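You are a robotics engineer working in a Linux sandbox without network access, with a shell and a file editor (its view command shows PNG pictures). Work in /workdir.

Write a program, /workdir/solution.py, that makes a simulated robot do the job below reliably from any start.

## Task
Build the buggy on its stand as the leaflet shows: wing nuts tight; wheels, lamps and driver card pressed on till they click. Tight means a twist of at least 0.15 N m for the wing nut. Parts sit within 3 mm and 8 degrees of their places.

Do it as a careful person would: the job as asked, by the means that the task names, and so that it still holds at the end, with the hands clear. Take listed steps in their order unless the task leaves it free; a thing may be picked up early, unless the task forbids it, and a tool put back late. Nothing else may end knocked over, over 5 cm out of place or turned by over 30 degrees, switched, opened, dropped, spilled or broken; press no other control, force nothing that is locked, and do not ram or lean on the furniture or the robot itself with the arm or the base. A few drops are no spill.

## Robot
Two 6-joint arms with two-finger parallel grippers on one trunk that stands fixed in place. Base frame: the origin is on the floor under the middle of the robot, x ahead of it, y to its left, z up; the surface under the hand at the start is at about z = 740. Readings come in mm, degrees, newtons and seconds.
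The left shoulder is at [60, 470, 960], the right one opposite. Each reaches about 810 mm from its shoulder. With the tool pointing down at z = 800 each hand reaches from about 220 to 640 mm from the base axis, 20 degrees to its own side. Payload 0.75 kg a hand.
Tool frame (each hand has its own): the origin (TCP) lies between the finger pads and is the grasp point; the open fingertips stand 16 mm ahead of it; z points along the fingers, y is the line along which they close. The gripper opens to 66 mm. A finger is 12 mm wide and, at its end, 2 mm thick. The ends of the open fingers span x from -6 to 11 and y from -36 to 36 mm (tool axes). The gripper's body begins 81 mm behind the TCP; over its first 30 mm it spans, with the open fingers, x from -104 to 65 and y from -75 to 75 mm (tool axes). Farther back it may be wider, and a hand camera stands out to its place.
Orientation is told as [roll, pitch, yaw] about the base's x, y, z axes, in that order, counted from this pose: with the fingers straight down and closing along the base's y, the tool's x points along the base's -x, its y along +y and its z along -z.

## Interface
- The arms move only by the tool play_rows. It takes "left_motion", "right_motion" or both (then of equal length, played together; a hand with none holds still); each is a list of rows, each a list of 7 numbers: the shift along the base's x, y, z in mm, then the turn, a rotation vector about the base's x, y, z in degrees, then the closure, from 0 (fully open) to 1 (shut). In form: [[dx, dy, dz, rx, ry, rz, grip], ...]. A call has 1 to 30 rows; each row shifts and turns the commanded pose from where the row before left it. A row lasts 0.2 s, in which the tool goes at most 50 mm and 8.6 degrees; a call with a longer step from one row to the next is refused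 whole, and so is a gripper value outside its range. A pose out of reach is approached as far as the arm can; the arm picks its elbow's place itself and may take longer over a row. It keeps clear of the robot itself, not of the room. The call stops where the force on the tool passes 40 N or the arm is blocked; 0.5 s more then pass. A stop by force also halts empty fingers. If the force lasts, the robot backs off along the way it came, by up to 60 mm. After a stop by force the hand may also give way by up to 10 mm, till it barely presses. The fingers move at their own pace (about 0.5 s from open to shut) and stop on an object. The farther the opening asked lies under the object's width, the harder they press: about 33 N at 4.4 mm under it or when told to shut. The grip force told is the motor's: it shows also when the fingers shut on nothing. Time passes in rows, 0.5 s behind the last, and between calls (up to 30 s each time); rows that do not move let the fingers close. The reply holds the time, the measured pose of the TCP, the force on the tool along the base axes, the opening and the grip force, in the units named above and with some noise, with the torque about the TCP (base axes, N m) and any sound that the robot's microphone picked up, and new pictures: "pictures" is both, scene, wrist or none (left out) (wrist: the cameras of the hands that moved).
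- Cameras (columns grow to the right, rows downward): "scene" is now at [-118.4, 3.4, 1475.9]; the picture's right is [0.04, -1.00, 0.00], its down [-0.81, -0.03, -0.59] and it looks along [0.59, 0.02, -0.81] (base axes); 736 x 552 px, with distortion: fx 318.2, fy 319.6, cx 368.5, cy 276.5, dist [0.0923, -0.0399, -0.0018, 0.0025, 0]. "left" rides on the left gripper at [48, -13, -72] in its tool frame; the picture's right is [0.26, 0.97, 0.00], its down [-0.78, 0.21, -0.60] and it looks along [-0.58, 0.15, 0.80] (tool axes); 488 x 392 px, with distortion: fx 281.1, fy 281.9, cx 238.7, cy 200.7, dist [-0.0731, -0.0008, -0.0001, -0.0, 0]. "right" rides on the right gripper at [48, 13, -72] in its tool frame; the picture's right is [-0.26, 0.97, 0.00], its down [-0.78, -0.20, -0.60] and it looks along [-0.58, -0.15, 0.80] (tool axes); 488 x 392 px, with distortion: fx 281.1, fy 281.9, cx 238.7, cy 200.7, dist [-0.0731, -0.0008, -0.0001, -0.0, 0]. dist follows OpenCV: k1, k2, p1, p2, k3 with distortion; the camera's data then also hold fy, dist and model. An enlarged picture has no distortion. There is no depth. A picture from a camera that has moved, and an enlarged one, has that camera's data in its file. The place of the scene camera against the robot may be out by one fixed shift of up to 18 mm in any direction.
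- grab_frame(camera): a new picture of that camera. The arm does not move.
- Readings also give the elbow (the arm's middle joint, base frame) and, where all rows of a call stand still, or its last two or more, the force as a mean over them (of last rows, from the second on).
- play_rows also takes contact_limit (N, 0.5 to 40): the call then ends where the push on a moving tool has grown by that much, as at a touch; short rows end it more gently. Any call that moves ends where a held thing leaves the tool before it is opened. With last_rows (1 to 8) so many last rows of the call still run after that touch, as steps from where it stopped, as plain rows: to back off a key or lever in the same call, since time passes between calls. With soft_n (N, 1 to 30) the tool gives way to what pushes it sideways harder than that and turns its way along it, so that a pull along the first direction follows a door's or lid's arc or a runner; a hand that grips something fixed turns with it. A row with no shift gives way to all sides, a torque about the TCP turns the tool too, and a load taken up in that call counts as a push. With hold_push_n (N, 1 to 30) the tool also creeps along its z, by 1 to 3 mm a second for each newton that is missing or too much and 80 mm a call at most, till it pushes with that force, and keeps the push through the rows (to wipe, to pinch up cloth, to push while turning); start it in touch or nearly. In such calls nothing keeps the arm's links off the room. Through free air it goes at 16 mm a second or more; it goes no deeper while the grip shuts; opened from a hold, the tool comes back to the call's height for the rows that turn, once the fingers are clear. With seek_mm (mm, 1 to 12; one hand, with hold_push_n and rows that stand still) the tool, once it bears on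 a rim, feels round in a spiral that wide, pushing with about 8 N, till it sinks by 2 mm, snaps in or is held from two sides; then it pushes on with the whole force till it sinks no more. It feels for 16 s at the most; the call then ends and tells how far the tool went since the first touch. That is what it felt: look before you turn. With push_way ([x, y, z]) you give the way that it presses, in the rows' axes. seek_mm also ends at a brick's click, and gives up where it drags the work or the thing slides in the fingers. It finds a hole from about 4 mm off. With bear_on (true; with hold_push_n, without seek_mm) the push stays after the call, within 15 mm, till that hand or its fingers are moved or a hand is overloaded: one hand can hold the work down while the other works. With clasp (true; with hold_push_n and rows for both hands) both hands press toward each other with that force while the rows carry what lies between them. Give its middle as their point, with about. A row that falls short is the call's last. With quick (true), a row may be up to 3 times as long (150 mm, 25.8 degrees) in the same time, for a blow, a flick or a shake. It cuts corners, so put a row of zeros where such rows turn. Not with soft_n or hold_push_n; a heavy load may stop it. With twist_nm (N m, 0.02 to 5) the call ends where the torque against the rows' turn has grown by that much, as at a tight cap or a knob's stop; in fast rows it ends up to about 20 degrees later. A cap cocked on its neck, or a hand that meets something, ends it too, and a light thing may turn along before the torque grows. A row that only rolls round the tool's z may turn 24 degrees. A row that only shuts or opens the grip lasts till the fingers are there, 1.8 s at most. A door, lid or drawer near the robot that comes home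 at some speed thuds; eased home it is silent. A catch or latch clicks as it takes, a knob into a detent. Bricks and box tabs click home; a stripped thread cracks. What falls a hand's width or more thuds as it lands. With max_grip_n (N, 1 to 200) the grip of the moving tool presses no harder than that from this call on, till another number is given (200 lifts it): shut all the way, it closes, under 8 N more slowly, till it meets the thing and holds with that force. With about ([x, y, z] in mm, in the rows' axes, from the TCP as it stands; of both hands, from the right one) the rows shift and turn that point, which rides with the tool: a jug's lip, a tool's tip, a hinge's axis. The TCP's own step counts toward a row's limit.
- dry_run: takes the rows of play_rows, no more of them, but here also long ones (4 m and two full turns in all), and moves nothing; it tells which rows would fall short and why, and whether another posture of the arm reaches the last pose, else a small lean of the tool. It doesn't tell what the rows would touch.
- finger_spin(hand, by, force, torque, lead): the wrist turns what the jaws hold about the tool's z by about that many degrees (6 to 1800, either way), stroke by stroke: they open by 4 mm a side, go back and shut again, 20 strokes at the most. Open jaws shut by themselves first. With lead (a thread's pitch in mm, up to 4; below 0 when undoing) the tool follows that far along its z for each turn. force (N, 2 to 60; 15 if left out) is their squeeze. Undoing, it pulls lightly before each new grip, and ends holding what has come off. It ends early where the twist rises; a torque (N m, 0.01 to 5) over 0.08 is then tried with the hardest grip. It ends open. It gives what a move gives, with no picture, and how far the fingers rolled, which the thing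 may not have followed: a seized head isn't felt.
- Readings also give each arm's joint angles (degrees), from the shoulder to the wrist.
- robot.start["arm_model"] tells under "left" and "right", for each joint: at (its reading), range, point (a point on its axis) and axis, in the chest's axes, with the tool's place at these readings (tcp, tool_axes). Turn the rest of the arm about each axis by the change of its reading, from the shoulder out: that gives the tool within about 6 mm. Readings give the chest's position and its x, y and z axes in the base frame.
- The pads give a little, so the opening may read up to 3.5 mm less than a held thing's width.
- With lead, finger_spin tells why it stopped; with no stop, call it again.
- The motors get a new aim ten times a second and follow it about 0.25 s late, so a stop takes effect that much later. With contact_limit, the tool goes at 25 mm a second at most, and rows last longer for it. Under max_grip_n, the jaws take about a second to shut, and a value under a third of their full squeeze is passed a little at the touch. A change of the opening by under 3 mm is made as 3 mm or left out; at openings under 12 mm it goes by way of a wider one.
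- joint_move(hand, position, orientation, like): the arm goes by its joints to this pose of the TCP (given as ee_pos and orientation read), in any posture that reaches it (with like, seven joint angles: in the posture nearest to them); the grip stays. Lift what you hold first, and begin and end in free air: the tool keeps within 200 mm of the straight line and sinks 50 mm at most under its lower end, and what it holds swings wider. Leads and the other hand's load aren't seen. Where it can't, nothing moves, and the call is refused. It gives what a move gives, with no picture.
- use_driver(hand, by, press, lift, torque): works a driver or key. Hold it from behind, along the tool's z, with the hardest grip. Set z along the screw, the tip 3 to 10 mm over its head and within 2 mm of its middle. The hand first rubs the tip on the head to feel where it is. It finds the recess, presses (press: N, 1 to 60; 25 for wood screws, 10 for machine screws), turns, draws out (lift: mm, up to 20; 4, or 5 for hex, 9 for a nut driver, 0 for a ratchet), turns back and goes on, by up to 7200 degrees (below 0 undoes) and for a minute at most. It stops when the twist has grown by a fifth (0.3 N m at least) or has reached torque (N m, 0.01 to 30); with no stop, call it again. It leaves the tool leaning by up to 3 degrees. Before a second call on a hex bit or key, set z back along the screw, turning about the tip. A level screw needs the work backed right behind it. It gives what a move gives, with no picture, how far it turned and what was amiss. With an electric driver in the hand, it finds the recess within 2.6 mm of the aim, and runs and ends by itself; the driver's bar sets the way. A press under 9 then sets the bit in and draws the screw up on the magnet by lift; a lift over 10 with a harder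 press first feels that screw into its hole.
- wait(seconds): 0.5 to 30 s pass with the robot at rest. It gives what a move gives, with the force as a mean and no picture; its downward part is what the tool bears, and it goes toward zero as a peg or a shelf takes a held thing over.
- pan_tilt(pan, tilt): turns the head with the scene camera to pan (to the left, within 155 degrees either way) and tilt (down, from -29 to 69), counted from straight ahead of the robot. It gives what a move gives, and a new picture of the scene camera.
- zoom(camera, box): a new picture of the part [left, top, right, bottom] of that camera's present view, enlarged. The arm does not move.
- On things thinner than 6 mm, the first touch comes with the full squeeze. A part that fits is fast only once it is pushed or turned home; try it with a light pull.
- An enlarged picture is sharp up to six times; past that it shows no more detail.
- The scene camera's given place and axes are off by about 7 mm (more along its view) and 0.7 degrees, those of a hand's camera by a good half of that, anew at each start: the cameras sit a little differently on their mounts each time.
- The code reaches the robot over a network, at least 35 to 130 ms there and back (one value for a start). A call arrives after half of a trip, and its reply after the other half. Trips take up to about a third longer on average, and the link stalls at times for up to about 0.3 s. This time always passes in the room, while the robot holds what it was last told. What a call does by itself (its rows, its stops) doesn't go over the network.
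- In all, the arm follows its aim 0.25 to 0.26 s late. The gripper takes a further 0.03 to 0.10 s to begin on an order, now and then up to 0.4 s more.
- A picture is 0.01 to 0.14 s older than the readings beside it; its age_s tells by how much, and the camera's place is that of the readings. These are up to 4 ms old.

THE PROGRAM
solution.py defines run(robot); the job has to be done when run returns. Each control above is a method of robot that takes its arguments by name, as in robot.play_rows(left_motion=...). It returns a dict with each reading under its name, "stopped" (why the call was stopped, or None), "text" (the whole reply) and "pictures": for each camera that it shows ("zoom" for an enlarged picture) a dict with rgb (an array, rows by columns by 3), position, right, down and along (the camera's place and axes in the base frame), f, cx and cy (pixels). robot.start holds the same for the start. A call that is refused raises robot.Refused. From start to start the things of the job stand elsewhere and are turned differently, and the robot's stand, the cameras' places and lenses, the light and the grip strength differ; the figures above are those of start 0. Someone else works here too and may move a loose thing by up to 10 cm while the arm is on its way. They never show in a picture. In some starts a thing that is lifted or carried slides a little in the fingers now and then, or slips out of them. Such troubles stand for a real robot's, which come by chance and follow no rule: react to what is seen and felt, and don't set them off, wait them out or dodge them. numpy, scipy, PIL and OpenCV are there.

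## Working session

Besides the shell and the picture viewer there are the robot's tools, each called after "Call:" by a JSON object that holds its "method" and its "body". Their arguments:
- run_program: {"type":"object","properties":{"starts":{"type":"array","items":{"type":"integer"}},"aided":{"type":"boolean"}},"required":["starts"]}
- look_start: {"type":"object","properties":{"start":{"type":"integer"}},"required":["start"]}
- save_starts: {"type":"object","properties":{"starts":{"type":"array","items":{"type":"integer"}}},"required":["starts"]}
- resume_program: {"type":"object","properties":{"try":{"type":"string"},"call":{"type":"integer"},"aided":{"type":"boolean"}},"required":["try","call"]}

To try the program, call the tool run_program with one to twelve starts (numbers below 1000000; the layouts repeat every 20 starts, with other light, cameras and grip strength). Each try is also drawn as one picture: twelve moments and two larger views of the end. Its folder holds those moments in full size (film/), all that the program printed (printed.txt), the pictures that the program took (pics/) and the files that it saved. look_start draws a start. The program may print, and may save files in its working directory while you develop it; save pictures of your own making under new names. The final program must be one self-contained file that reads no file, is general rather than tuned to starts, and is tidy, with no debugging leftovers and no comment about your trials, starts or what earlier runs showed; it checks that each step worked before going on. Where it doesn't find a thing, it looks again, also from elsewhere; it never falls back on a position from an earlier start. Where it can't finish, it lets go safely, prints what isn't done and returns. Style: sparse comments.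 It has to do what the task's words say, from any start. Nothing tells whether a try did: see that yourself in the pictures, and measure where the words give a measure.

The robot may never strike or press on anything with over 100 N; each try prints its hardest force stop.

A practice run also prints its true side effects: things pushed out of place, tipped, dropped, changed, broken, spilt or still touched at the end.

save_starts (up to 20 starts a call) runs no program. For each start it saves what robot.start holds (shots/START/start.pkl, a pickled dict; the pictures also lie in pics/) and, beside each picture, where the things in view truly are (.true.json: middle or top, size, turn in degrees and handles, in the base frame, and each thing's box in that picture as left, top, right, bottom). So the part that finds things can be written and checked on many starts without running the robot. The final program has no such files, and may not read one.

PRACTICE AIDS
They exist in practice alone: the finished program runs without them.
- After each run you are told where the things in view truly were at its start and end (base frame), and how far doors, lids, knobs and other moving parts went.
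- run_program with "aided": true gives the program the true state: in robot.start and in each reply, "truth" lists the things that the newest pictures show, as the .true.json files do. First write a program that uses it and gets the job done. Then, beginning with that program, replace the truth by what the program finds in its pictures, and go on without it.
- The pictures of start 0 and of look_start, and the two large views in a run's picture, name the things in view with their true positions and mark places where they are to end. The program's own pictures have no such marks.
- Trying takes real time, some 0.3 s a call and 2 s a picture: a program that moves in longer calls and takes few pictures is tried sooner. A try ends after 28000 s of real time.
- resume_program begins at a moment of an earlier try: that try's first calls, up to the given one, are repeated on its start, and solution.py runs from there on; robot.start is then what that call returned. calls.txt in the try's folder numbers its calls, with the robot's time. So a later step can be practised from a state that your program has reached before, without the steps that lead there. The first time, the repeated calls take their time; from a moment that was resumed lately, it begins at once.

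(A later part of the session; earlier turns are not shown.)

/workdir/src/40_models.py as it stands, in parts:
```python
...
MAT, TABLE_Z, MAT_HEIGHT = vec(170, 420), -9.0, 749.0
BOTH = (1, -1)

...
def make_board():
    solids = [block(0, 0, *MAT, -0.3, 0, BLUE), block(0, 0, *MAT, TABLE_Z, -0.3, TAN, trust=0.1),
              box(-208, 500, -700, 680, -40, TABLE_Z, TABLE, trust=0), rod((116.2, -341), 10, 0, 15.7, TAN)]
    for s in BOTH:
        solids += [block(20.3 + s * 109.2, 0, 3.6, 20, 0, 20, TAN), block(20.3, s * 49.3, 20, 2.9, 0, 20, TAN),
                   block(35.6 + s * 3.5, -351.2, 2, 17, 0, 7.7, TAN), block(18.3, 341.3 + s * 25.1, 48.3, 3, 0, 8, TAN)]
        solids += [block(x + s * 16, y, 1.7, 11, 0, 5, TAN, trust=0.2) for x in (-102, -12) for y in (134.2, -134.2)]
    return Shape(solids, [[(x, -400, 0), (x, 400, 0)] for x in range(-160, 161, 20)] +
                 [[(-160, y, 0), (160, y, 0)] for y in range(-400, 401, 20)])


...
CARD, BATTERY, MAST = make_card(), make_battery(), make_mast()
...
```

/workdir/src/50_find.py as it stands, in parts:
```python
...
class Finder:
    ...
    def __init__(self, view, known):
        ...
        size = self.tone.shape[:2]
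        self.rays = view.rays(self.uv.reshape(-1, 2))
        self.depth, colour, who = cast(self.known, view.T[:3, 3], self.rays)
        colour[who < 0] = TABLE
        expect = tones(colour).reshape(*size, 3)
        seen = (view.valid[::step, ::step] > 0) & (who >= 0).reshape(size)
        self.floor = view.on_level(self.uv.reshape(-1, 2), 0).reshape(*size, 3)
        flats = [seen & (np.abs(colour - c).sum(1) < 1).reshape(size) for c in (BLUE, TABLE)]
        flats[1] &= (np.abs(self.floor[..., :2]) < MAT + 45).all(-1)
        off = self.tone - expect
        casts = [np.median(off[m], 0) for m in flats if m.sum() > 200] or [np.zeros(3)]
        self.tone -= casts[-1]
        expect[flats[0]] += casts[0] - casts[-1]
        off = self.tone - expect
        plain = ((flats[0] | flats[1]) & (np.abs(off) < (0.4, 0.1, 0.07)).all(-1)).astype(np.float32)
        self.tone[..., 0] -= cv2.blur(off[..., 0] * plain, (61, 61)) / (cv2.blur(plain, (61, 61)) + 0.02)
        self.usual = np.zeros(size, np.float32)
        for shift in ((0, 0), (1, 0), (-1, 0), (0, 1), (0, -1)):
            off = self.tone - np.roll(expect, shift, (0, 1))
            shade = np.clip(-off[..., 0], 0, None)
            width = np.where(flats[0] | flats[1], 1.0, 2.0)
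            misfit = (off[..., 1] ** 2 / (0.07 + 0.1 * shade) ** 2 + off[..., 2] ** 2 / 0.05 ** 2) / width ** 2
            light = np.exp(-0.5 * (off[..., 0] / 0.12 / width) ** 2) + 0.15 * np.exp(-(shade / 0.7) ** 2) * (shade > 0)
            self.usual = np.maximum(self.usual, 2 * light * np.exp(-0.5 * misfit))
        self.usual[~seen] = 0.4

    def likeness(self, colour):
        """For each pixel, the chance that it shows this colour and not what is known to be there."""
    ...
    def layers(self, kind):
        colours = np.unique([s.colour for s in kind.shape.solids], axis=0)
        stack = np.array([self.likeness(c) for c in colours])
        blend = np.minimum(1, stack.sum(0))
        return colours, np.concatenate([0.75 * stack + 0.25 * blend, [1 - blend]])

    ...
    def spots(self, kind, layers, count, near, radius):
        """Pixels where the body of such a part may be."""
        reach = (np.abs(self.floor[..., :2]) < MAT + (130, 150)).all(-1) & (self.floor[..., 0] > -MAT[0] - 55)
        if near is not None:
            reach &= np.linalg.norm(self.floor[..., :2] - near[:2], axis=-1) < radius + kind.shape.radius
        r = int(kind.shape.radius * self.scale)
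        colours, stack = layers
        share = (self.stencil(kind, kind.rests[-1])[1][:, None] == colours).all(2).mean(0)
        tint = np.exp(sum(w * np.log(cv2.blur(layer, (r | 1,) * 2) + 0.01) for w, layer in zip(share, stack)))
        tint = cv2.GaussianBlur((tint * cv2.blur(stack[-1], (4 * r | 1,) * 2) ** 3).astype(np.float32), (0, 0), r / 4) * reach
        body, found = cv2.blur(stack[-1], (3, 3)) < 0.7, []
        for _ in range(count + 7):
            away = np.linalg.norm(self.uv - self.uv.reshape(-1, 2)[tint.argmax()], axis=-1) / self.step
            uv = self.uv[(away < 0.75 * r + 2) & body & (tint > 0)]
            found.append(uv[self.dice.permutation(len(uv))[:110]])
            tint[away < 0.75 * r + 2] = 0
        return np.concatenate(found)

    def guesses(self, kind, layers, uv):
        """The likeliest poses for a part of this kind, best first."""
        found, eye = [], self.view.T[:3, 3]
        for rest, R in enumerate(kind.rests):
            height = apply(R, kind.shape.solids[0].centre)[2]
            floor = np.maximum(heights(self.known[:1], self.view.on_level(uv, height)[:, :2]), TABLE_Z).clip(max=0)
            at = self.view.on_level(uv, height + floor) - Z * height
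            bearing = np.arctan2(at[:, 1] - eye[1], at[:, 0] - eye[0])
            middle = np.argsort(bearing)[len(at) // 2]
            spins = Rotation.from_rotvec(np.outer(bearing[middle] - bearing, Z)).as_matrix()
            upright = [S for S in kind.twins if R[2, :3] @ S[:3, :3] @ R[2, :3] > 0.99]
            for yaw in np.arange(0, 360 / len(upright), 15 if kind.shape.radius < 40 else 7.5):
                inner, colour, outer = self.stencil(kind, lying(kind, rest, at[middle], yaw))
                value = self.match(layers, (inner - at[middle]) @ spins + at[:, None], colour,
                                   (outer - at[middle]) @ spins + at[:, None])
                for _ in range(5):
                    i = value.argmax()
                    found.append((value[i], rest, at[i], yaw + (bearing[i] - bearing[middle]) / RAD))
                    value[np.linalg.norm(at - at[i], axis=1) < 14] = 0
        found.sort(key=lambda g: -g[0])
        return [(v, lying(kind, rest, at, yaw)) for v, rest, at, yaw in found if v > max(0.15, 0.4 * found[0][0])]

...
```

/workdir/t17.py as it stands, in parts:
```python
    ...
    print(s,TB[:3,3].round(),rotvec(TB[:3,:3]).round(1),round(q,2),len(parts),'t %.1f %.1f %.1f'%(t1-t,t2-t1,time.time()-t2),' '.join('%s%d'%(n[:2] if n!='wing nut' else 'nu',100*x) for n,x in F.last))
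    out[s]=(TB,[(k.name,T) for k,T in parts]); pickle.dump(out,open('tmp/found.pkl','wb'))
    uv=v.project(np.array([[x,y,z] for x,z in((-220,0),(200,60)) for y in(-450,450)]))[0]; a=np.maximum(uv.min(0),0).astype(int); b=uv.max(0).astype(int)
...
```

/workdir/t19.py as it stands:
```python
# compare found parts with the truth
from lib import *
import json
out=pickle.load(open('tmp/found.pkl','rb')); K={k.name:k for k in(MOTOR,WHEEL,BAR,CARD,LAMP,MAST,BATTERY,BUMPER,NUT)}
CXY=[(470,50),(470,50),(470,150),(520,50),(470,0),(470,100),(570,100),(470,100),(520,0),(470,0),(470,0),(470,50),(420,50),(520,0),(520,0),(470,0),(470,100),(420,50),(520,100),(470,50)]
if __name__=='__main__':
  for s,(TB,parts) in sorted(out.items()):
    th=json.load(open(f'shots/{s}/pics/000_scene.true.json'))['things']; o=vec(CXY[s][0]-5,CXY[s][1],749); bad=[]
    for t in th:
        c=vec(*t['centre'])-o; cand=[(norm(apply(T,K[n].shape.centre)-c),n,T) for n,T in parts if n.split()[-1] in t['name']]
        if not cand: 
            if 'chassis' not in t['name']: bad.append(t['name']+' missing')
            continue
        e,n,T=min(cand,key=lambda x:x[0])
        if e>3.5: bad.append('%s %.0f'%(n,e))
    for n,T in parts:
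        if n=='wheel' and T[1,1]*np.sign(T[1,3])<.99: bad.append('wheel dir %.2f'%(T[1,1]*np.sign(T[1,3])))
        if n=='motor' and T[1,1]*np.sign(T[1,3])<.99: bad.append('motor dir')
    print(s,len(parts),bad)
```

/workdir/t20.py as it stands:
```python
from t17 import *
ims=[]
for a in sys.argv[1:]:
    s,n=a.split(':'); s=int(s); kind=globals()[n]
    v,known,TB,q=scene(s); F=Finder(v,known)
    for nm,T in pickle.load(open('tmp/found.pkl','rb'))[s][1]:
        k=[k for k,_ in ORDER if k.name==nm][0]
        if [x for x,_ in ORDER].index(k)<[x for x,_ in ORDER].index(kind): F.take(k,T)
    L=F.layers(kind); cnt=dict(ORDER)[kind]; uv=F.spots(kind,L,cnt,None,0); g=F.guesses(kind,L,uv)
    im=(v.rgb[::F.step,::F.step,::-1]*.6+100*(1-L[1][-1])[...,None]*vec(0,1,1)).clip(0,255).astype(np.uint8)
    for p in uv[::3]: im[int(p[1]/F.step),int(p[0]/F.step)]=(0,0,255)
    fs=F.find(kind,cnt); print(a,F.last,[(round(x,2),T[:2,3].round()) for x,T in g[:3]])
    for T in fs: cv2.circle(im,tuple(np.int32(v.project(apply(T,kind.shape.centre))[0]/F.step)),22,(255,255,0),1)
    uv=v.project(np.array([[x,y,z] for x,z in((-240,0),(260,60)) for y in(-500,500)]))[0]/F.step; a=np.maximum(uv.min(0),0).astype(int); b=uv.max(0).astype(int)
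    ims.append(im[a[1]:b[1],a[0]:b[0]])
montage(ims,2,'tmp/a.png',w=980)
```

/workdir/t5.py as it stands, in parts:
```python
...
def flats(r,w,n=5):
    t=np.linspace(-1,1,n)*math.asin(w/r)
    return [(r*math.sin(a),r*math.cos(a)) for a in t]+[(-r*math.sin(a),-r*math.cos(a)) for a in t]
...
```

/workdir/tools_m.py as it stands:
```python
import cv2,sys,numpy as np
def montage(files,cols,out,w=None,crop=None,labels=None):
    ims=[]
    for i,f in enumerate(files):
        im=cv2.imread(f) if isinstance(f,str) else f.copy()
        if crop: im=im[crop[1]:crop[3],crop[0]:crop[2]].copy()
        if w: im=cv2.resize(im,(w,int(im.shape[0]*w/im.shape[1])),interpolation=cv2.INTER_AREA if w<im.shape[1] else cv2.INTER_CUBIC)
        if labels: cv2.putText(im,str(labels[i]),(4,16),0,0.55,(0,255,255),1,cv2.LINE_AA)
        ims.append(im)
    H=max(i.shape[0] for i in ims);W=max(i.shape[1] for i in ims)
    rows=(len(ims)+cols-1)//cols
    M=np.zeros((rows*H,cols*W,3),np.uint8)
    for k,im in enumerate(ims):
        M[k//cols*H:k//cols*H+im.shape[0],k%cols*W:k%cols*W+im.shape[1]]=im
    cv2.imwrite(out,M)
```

View /workdir/tmp/a.png

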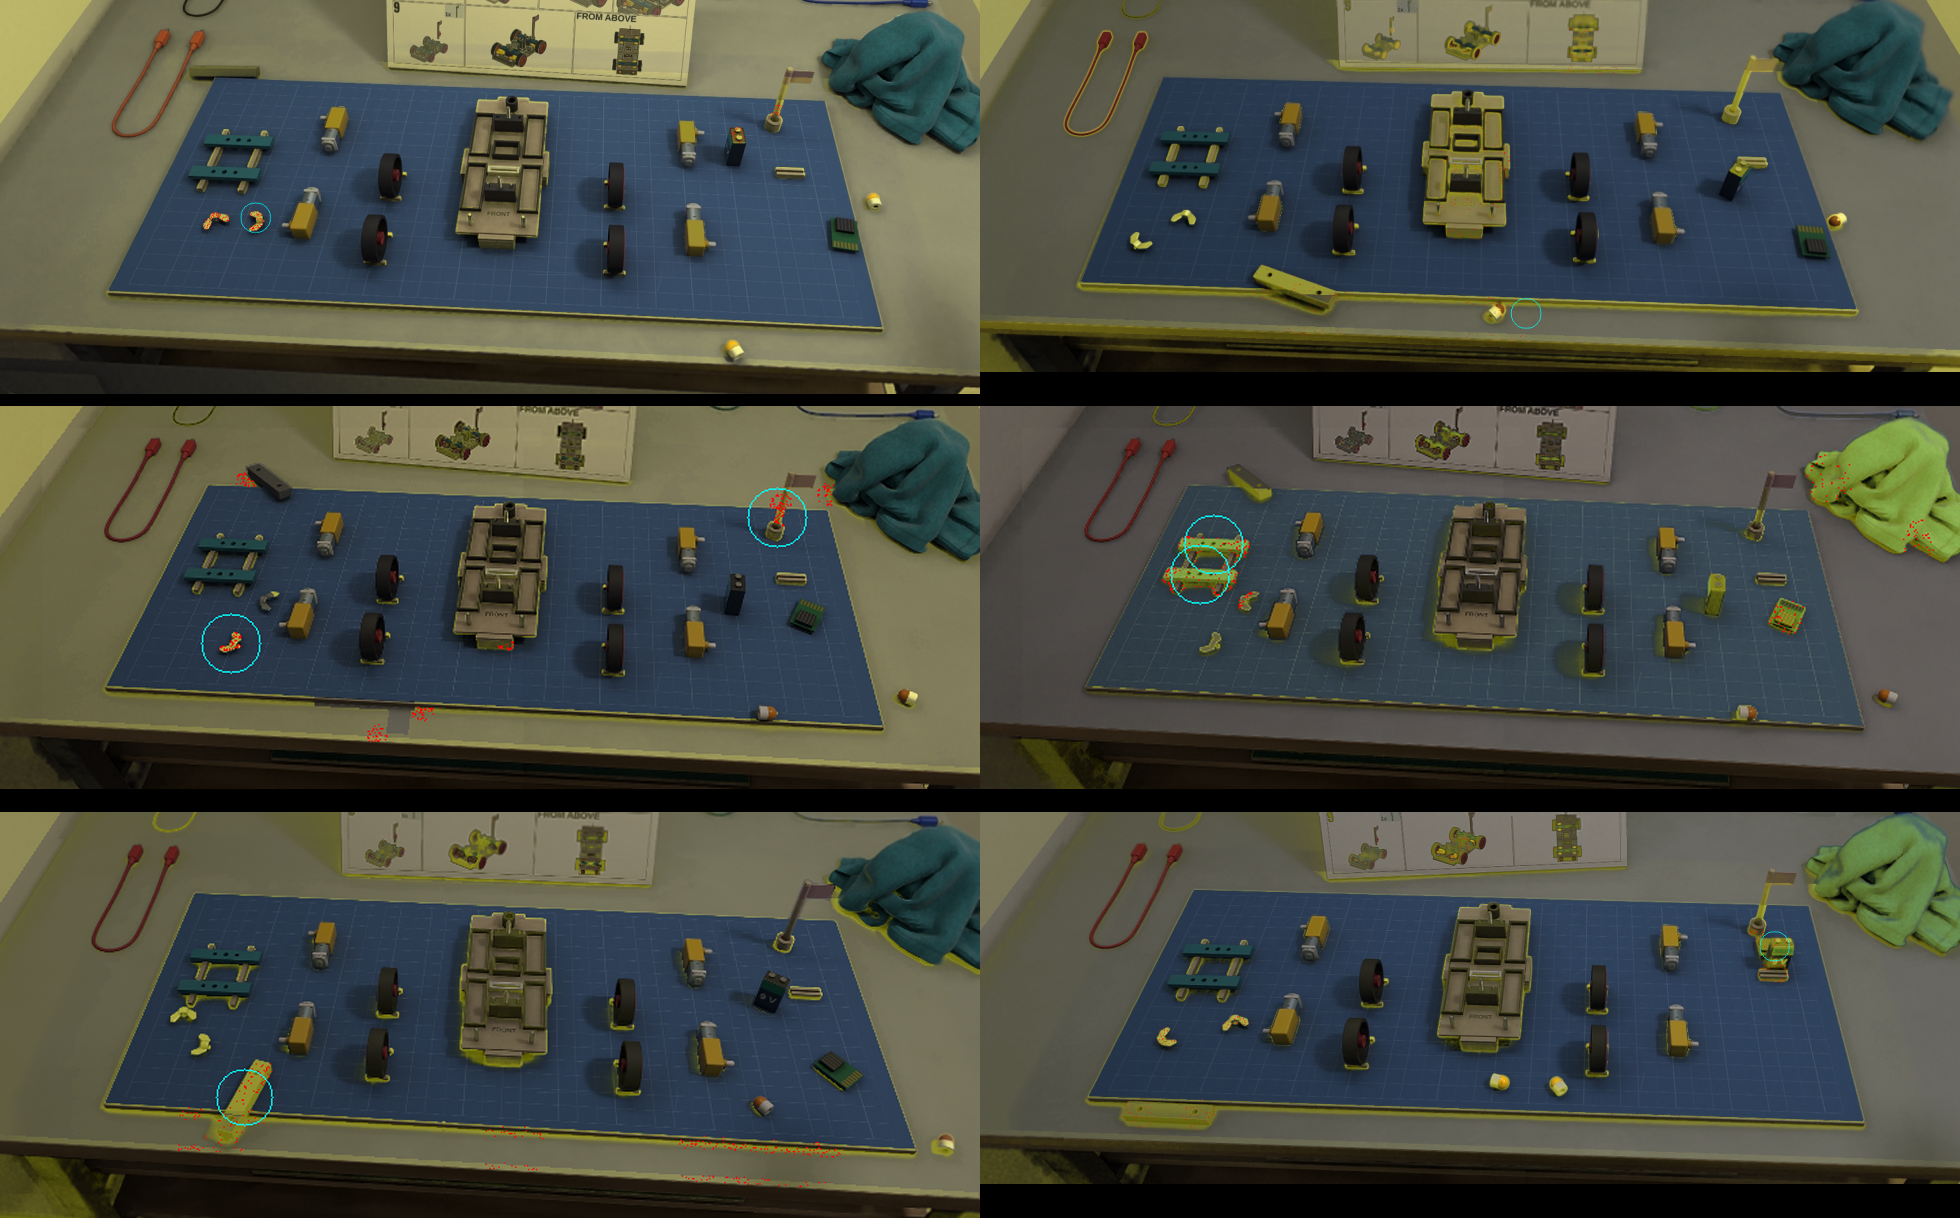

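```bash
cd /workdir; python - <<'E'
p='/workdir/src/50_find.py'
s=open(p).read()
s=s.replace("light = np.exp(-0.5 * (off[..., 0] / 0.12 / width) ** 2) + 0.15 * np.exp(-(shade / 0.7) ** 2) * (shade > 0)","light = 12 / width ** 2 * np.exp(-0.5 * (off[..., 0] / 0.07 / width) ** 2) + 0.4 * np.exp(-(shade / 0.8) ** 2) * (shade > 0)")
s=s.replace("2 * light * np.exp","light * np.exp").replace("0.75 * stack + 0.25 * blend","0.88 * stack + 0.12 * blend")
s=s.replace("self.usual[~seen] = 0.4","self.usual[~seen] = 1.0")
s=s.replace("[:110]])","[:110 if r < 15 * self.scale else 170]])")
open(p,'w').write(s)
p='/workdir/src/40_models.py'
s=open(p).read()
s=s.replace("box(-208, 500,","box(-220, 500,")
open(p,'w').write(s)
import cv2
from tools_m import montage
im=cv2.imread('/workdir/runs/005_start18/pics/005_zoom.png'); montage([im[100:330,330:640]],1,'/workdir/tmp/b.png',w=800)
E
export OMP_NUM_THREADS=1; (python t17.py $(seq 0 9) > tmp/o1 2>&1 ; python t17.py $(seq 10 19) > tmp/o2 2>&1 ); cat tmp/o1 tmp/o2| cut -d't' -f2- | sed 's/ mo[0-9]*//g; s/ wh[0-9]*//g'; python t19.py | grep -v "18 \[\]"
```

```text
 0.5 2.0 14.0 _81 _43 cl65 cl55 _54 _48 dr71 la62 fl70 _59 _48 _43 ba67 bu49 _46 _45 _45 nu74 nu72 _60 _45
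 0.4 1.9 13.7 cl64 cl63 dr71 la84 ba70 bu73 _54 _47 nu75 nu74 _53 _52 _47
 0.4 0.4 9.8 cl62 cl62 _48 dr77 la82 la80 fl72 _61 _45 ba52 bu77 _57 _45 nu71 nu70 _50 _45 _44
 0.4 1.9 14.1 _81 _57 cl63 cl62 _52 dr69 la83 la70 _68 _43 _42 _42 ba66 _44 bu75 _53 _52 _44 nu74 nu73 _50 _50 _48
 0.4 1.8 14.1 _81 _79 _73 cl66 cl66 _47 dr61 la90 la89 _44 fl66 _61 _54 ba70 _48 bu81 _57 _51 _45 nu76 nu75 _57 _49 _45
 0.4 0.3 9.1 _73 _44 _48 _46 cl65 cl62 _61 _53 dr69 la88 la85 _42 fl73 _58 ba64 bu73 _47 _45 _43 nu71 nu66 _48 _44 _44
 0.4 0.3 9.1 _62 _45 _67 _63 _57 cl65 cl63 _51 dr73 la85 la76 _43 ba59 _59 bu54 _54 nu73 nu73 _58 _53 _49
 0.4 1.7 13.5 cl67 cl64 _53 dr69 la69 la67 _43 fl74 _59 _52 _52 ba64 _64 _45 bu57 _48 _47 nu71 nu71 _54 _47
 0.4 0.4 9.9 _81 _57 cl65 cl63 _48 _46 dr72 _47 la83 la53 fl48 _45 ba65 _48 bu48 _45 nu72 nu70 _52 _49
 0.4 0.4 9.4 _74 _43 cl67 cl63 _62 _43 dr72 la73 fl70 _61 ba67 _66 bu73 _49 _47 nu71 nu68 _61
 0.4 1.6 14.6 _61 cl67 cl62 _47 dr66 la81 la81 _43 ba60 _59 bu48 _46 _46 nu76 nu72 _59 _51 _50
 0.4 0.4 9.2 cl65 cl65 _46 dr70 la77 fl72 _65 _56 ba67 bu55 _44 _44 nu72 nu71 _45 _44 _44
 0.4 1.9 14.2 _79 cl69 cl67 _42 dr77 la76 _75 la64 fl68 _56 _54 ba67 _45 bu68 _49 _46 nu71 nu66 _52
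 0.4 1.9 14.1 _80 _65 _56 cl68 cl67 dr77 la86 la76 _46 _44 ba57 _56 _43 bu81 _57 _56 _45 nu73 nu71 _50 _48 _47
 0.4 1.9 14.8 _69 cl66 cl64 _49 dr69 la75 la57 _43 ba55 _54 bu58 _46 _42 nu72 nu71 _49 _48 _44
 0.4 1.8 14.0 _54 _50 cl66 _65 cl63 _42 dr71 la82 la74 _42 fl67 _59 _55 ba56 _55 bu58 _46 nu74 _61 nu60 _55 _48
 0.4 1.8 13.5 _44 cl64 cl64 _51 dr70 la72 fl73 _57 _56 ba72 bu77 _56 _44 _43 nu71 _53 nu50 _47 _45
 0.4 1.8 13.5 _79 _59 cl64 cl56 _54 dr62 la85 la78 fl74 _59 _56 ba64 bu76 _54 _46 nu73 nu72 _62 _52 _47
 0.4 1.8 14.2 _74 _70 cl67 cl65 _52 _43 la92 la86 _44 fl50 ba58 _43 bu50 _45 _45 nu74 nu71 _45 _45 _43
 0.4 1.9 14.6 _81 cl65 cl64 _42 dr71 la82 fl72 _72 _56 ba66 _42 bu78 _54 _46 nu72 nu72 _52 _45
0 17 ['bumper 8']
1 16 ['flag mast missing']
3 17 ['flag mast missing']
4 18 ['flag mast 4']
5 18 ['bumper 5', 'wheel dir -1.00']
6 17 ['flag mast missing']
7 18 ['bumper 5']
8 18 ['bumper 430', 'flag mast 649']
9 17 []
10 17 ['flag mast missing']
11 17 []
13 17 ['flag mast missing']
14 17 ['flag mast missing']
16 17 []
18 17 ['bumper 7', 'flag mast 11']
19 17 []
```

View /workdir/tmp/b.png

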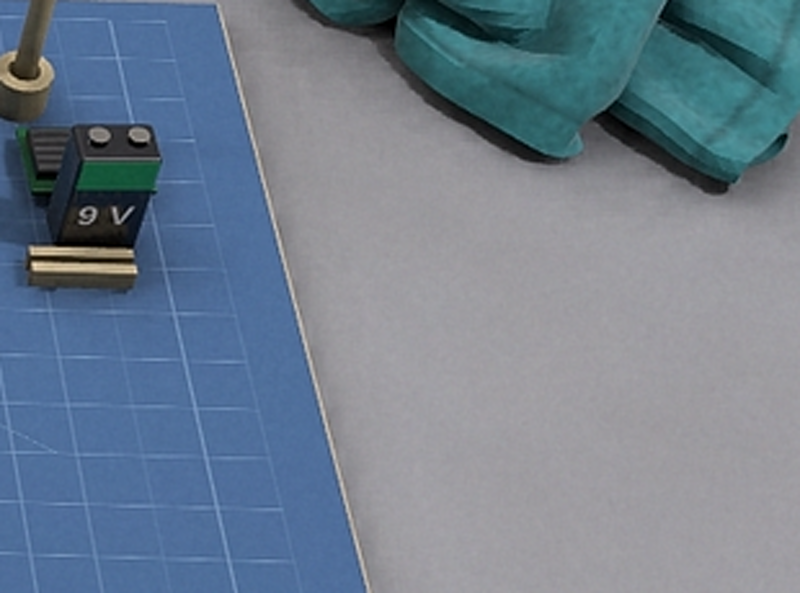

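```bash
cd /workdir; export OMP_NUM_THREADS=1; python t20.py 0:LAMP 9:LAMP 16:LAMP 8:BUMPER 18:BUMPER 0:BUMPER
```

```text
0:LAMP [('lamp', 0.638949638799936)] [(np.float64(0.51), array([-65., 304.])), (np.float64(0.46), array([-113.,  360.])), (np.float64(0.46), array([-115.,  363.]))]
9:LAMP [('lamp', 0.7306029342926167), ('_', 0.4252904378851947)] [(np.float64(0.67), array([ 142., -380.])), (np.float64(0.66), array([ 142., -381.])), (np.float64(0.64), array([ 145., -377.]))]
16:LAMP [('lamp', 0.7480121877509108)] [(np.float64(0.6), array([ 192., -331.])), (np.float64(0.56), array([ 194., -333.])), (np.float64(0.56), array([ 195., -334.]))]
8:BUMPER [('bumper', 0.4817480137062218), ('_', 0.46869306580499026)] [(np.float64(0.41), array([-133.,  265.])), (np.float64(0.41), array([-139.,  266.])), (np.float64(0.39), array([-139.,  265.]))]
18:BUMPER [('bumper', 0.5058244571183037), ('_', 0.45714326535488226)] [(np.float64(0.37), array([-193.,  328.])), (np.float64(0.36), array([-190.,  324.])), (np.float64(0.36), array([-179.,  267.]))]
0:BUMPER [('bumper', 0.5851868185019135), ('_', 0.5553409558724932), ('_', 0.4245190720985437)] [(np.float64(0.54), array([ 87., 412.])), (np.float64(0.54), array([ 91., 404.])), (np.float64(0.52), array([ 89., 392.]))]
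```

View /workdir/tmp/a.png

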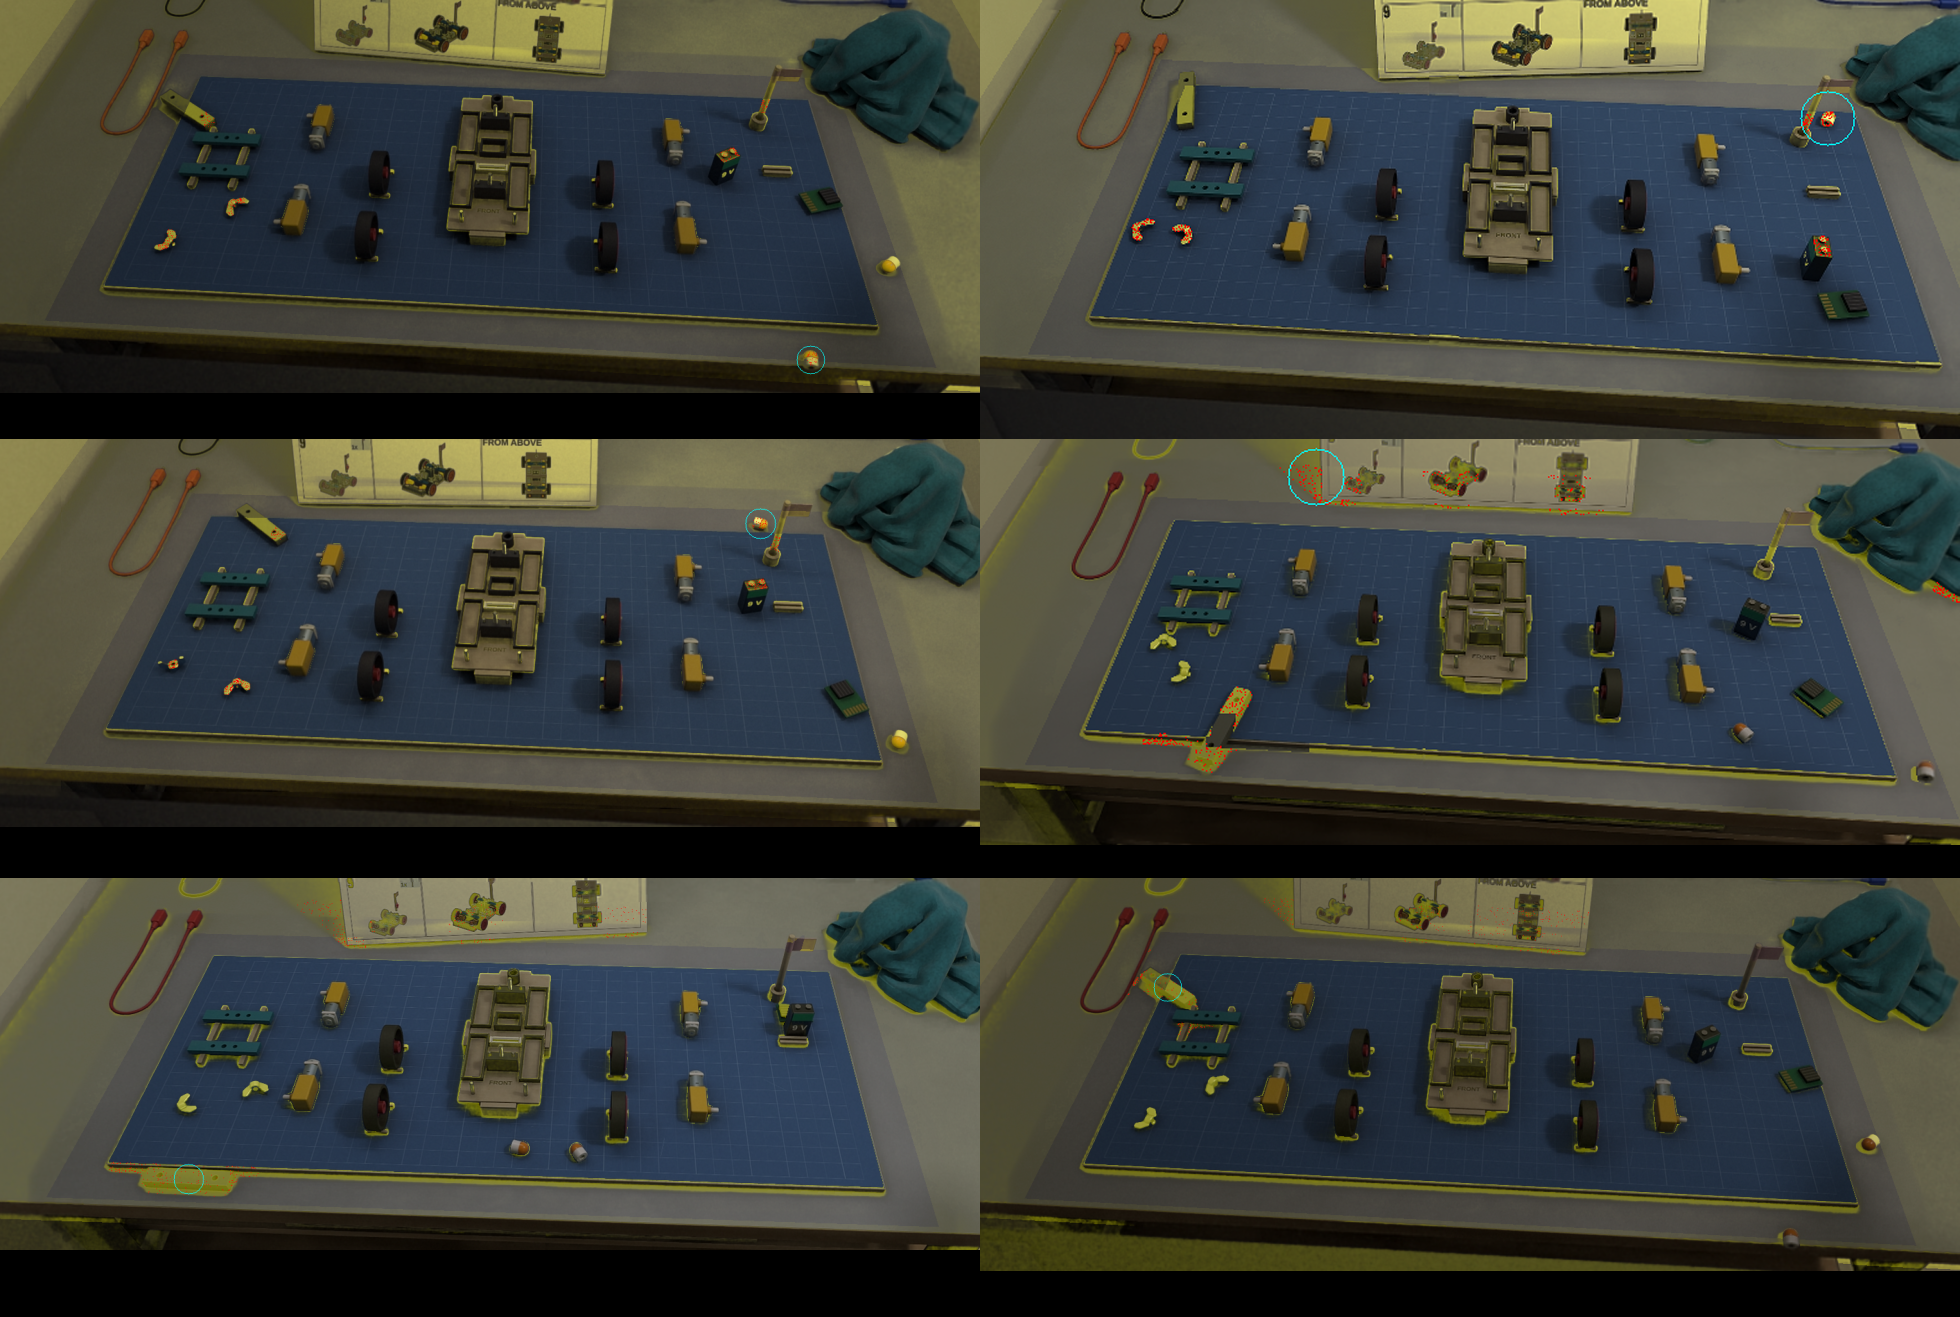

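```bash
cd /workdir; python - <<'E'
p='/workdir/src/50_find.py'
s=open(p).read()
s=s.replace("""        flats[1] &= (np.abs(self.floor[..., :2]) < MAT + 45).all(-1)
        off = self.tone - expect
        casts = [np.median(off[m], 0) for m in flats if m.sum() > 200] or [np.zeros(3)]
""","""        off, rim = self.tone - expect, (np.abs(self.floor[..., :2]) < MAT + 45).all(-1)
        casts = [np.median(off[m & rim], 0) for m in flats if (m & rim).sum() > 200] or [np.zeros(3)]
""")
s=s.replace("""        if near is not None:
            reach &=""","""        reach &= (self.floor[..., 0] < MAT[0] + 35) | (np.abs(self.floor[..., 1]) > 270)
        if near is not None:
            reach &=""")
s=s.replace("""            bearing = np.arctan2""","""            if kind is MAST and R[2, 2] > 0.9:
                at = MAST_HOLDER[None]
            bearing = np.arctan2""")
open(p,'w').write(s)
p='/workdir/src/40_models.py'
s=open(p).read()
s=s.replace("rod((116.2, -341), 10","rod(MAST_HOLDER, 10").replace("BOTH = (1, -1)","MAST_HOLDER = vec(116.2, -341, 0)\nBOTH = (1, -1)")
open(p,'w').write(s)
E
export OMP_NUM_THREADS=1; sed -i "s/out\[s\]=(TB,\[(k.name,T) for k,T in parts\]); pickle.dump/out=pickle.load(open('tmp\/found.pkl','rb')); out[s]=(TB,[(k.name,T) for k,T in parts]); pickle.dump/" t17.py; python t17.py $(seq 0 9) > tmp/o1 2>&1 & python t17.py $(seq 10 19) > tmp/o2 2>&1; wait; cat tmp/o1 tmp/o2| cut -d't' -f2- | sed 's/ mo[0-9]*//g; s/ wh[0-9]*//g; s/ _4[0-9]//g' | cut -c14-; python t19.py | grep -v "18 \[\]"; cat runs/004_start9/printed.txt | grep -i lamp | head
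```

```text
 _81 _56 _57 cl55 _54 cl54 dr68 la77 la66 fl75 _57 _52 ba67 bu57 nu73 nu72 _56
 _70 cl64 cl62 dr68 la83 fl75 _62 ba71 bu73 _53 _51 nu76 nu75 _52
 cl64 cl63 _53 dr76 la83 la80 fl77 _61 ba53 _52 bu77 _54 _54 nu71 nu70 _50
 _72 cl63 cl62 _54 _53 dr69 la81 la71 _70 fl79 _60 ba66 bu75 _56 nu73 nu73 _51
 _52 _74 cl66 cl54 _54 dr60 la90 la89 fl69 _61 ba70 bu81 _81 nu76 nu75 _62
cl65 cl61 _54 dr69 la91 la87 fl74 _65 ba61 bu72 nu73 nu63
_74 cl64 cl63 _53 dr74 la85 la74 fl77 _52 ba59 bu55 _54 nu75 nu74 _70 _53
 _68 _61 cl66 cl65 _59 dr69 la68 la67 fl76 _63 _52 ba64 bu57 nu71 nu71
 _82 _60 cl66 cl63 dr68 la82 la53 fl73 _57 ba64 bu62 _61 nu71 nu69 _53
_58 cl67 cl62 _57 dr71 la73 fl71 _66 ba67 _66 bu74 nu71 nu68
 _79 _50 _62 cl66 cl64 _52 dr66 la82 la80 fl68 _62 ba59 _57 bu56 nu75 nu72 _57
 _71 cl65 cl63 dr68 la78 fl78 _62 ba67 bu56 _50 nu72 nu71
 _54 cl69 cl64 dr77 la76 _74 la64 fl70 _54 _53 ba67 bu67 nu71 nu67
 _56 cl67 cl65 _53 _52 dr76 la86 la45 fl72 _57 ba56 _56 bu80 _59 _54 nu72 nu58
 _60 _57 cl66 cl63 dr70 la76 la58 fl69 _58 ba54 _51 bu60 nu72 nu70 _63
 cl65 cl63 _51 dr70 la82 la75 fl73 _60 _52 ba56 _55 _52 bu52 nu74 nu61 _51
 cl64 cl63 dr71 la74 fl79 _65 ba72 bu77 _53 _51 nu72 nu50
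 _79 _77 cl66 cl65 _55 dr64 la86 la78 fl77 _60 ba63 bu76 nu74 nu71 _62 _52
 _68 cl69 cl64 _51 la91 la87 fl77 _55 ba58 bu50 nu75 nu71
 _52 _63 cl65 cl64 dr70 la82 fl80 _59 ba66 bu79 _54 _53 nu74 nu72 _72 _52
0 18 ['clamp bar 18', 'clamp bar 13']
1 17 []
4 18 ['clamp bar 6']
5 18 ['motor 13', 'motor dir', 'wheel dir -1.00']
7 18 ['bumper 5']
9 17 ['flag mast 4']
11 17 []
13 18 ['lamp 397', 'wing nut 183']
14 18 ['flag mast 6']
15 18 ['bumper 10', 'flag mast 4']
16 17 []
18 17 []
19 17 []
```

```bash
cd /workdir; python - <<'E'
p='/workdir/src/50_find.py'
s=open(p).read()
s=s.replace("""        body, found = cv2.blur(stack[-1], (3, 3)) < 0.7, []
""","""        size = np.sort(kind.shape.his[0] - kind.shape.los[0])[1] * self.scale
        body, found = cv2.blur(1 - stack[-1] + self.likeness(kind.shape.solids[0].colour), (int(0.6 * size) | 1,) * 2), []
        body[(self.uv / self.step % max(1, round(size / 7))).any(-1)] = 0
""")
s=s.replace("""            uv = self.uv[(away < 0.75 * r + 2) & body & (tint > 0)]
            found.append(uv[self.dice.permutation(len(uv))[:110 if r < 15 * self.scale else 170]])
            tint[away < 0.75 * r + 2] = 0
""","""            here = (away < r + 2) & (body > 0.4) & reach
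            found.append(self.uv[here][np.argsort(-body[here])[:150]])
            tint[away < r + 2] = 0
""")
open(p,'w').write(s)
import cv2,glob
from tools_m import montage
montage([cv2.imread(glob.glob(f'/workdir/runs/00[45]_start{s}/pics/003_zoom.png')[0])[130:480,330:] for s in (1,9,11,13,16,19)],3,'/workdir/tmp/b.png',w=620)
E
export OMP_NUM_THREADS=1; python t17.py $(seq 0 9) > tmp/o1 2>&1 & python t17.py $(seq 10 19) > tmp/o2 2>&1; wait; python t19.py | grep -v "18 \[\]"
```

```text
0 18 ['clamp bar 11']
1 17 ['flag mast 4']
5 18 ['wheel dir -1.00']
6 18 ['bumper 4']
7 18 ['clamp bar 15', 'bumper 5']
9 17 []
11 18 ['bumper 4']
13 18 ['flag mast 4']
14 18 ['clamp bar 15']
18 17 ['bumper 13', 'wheel dir -1.00']
```

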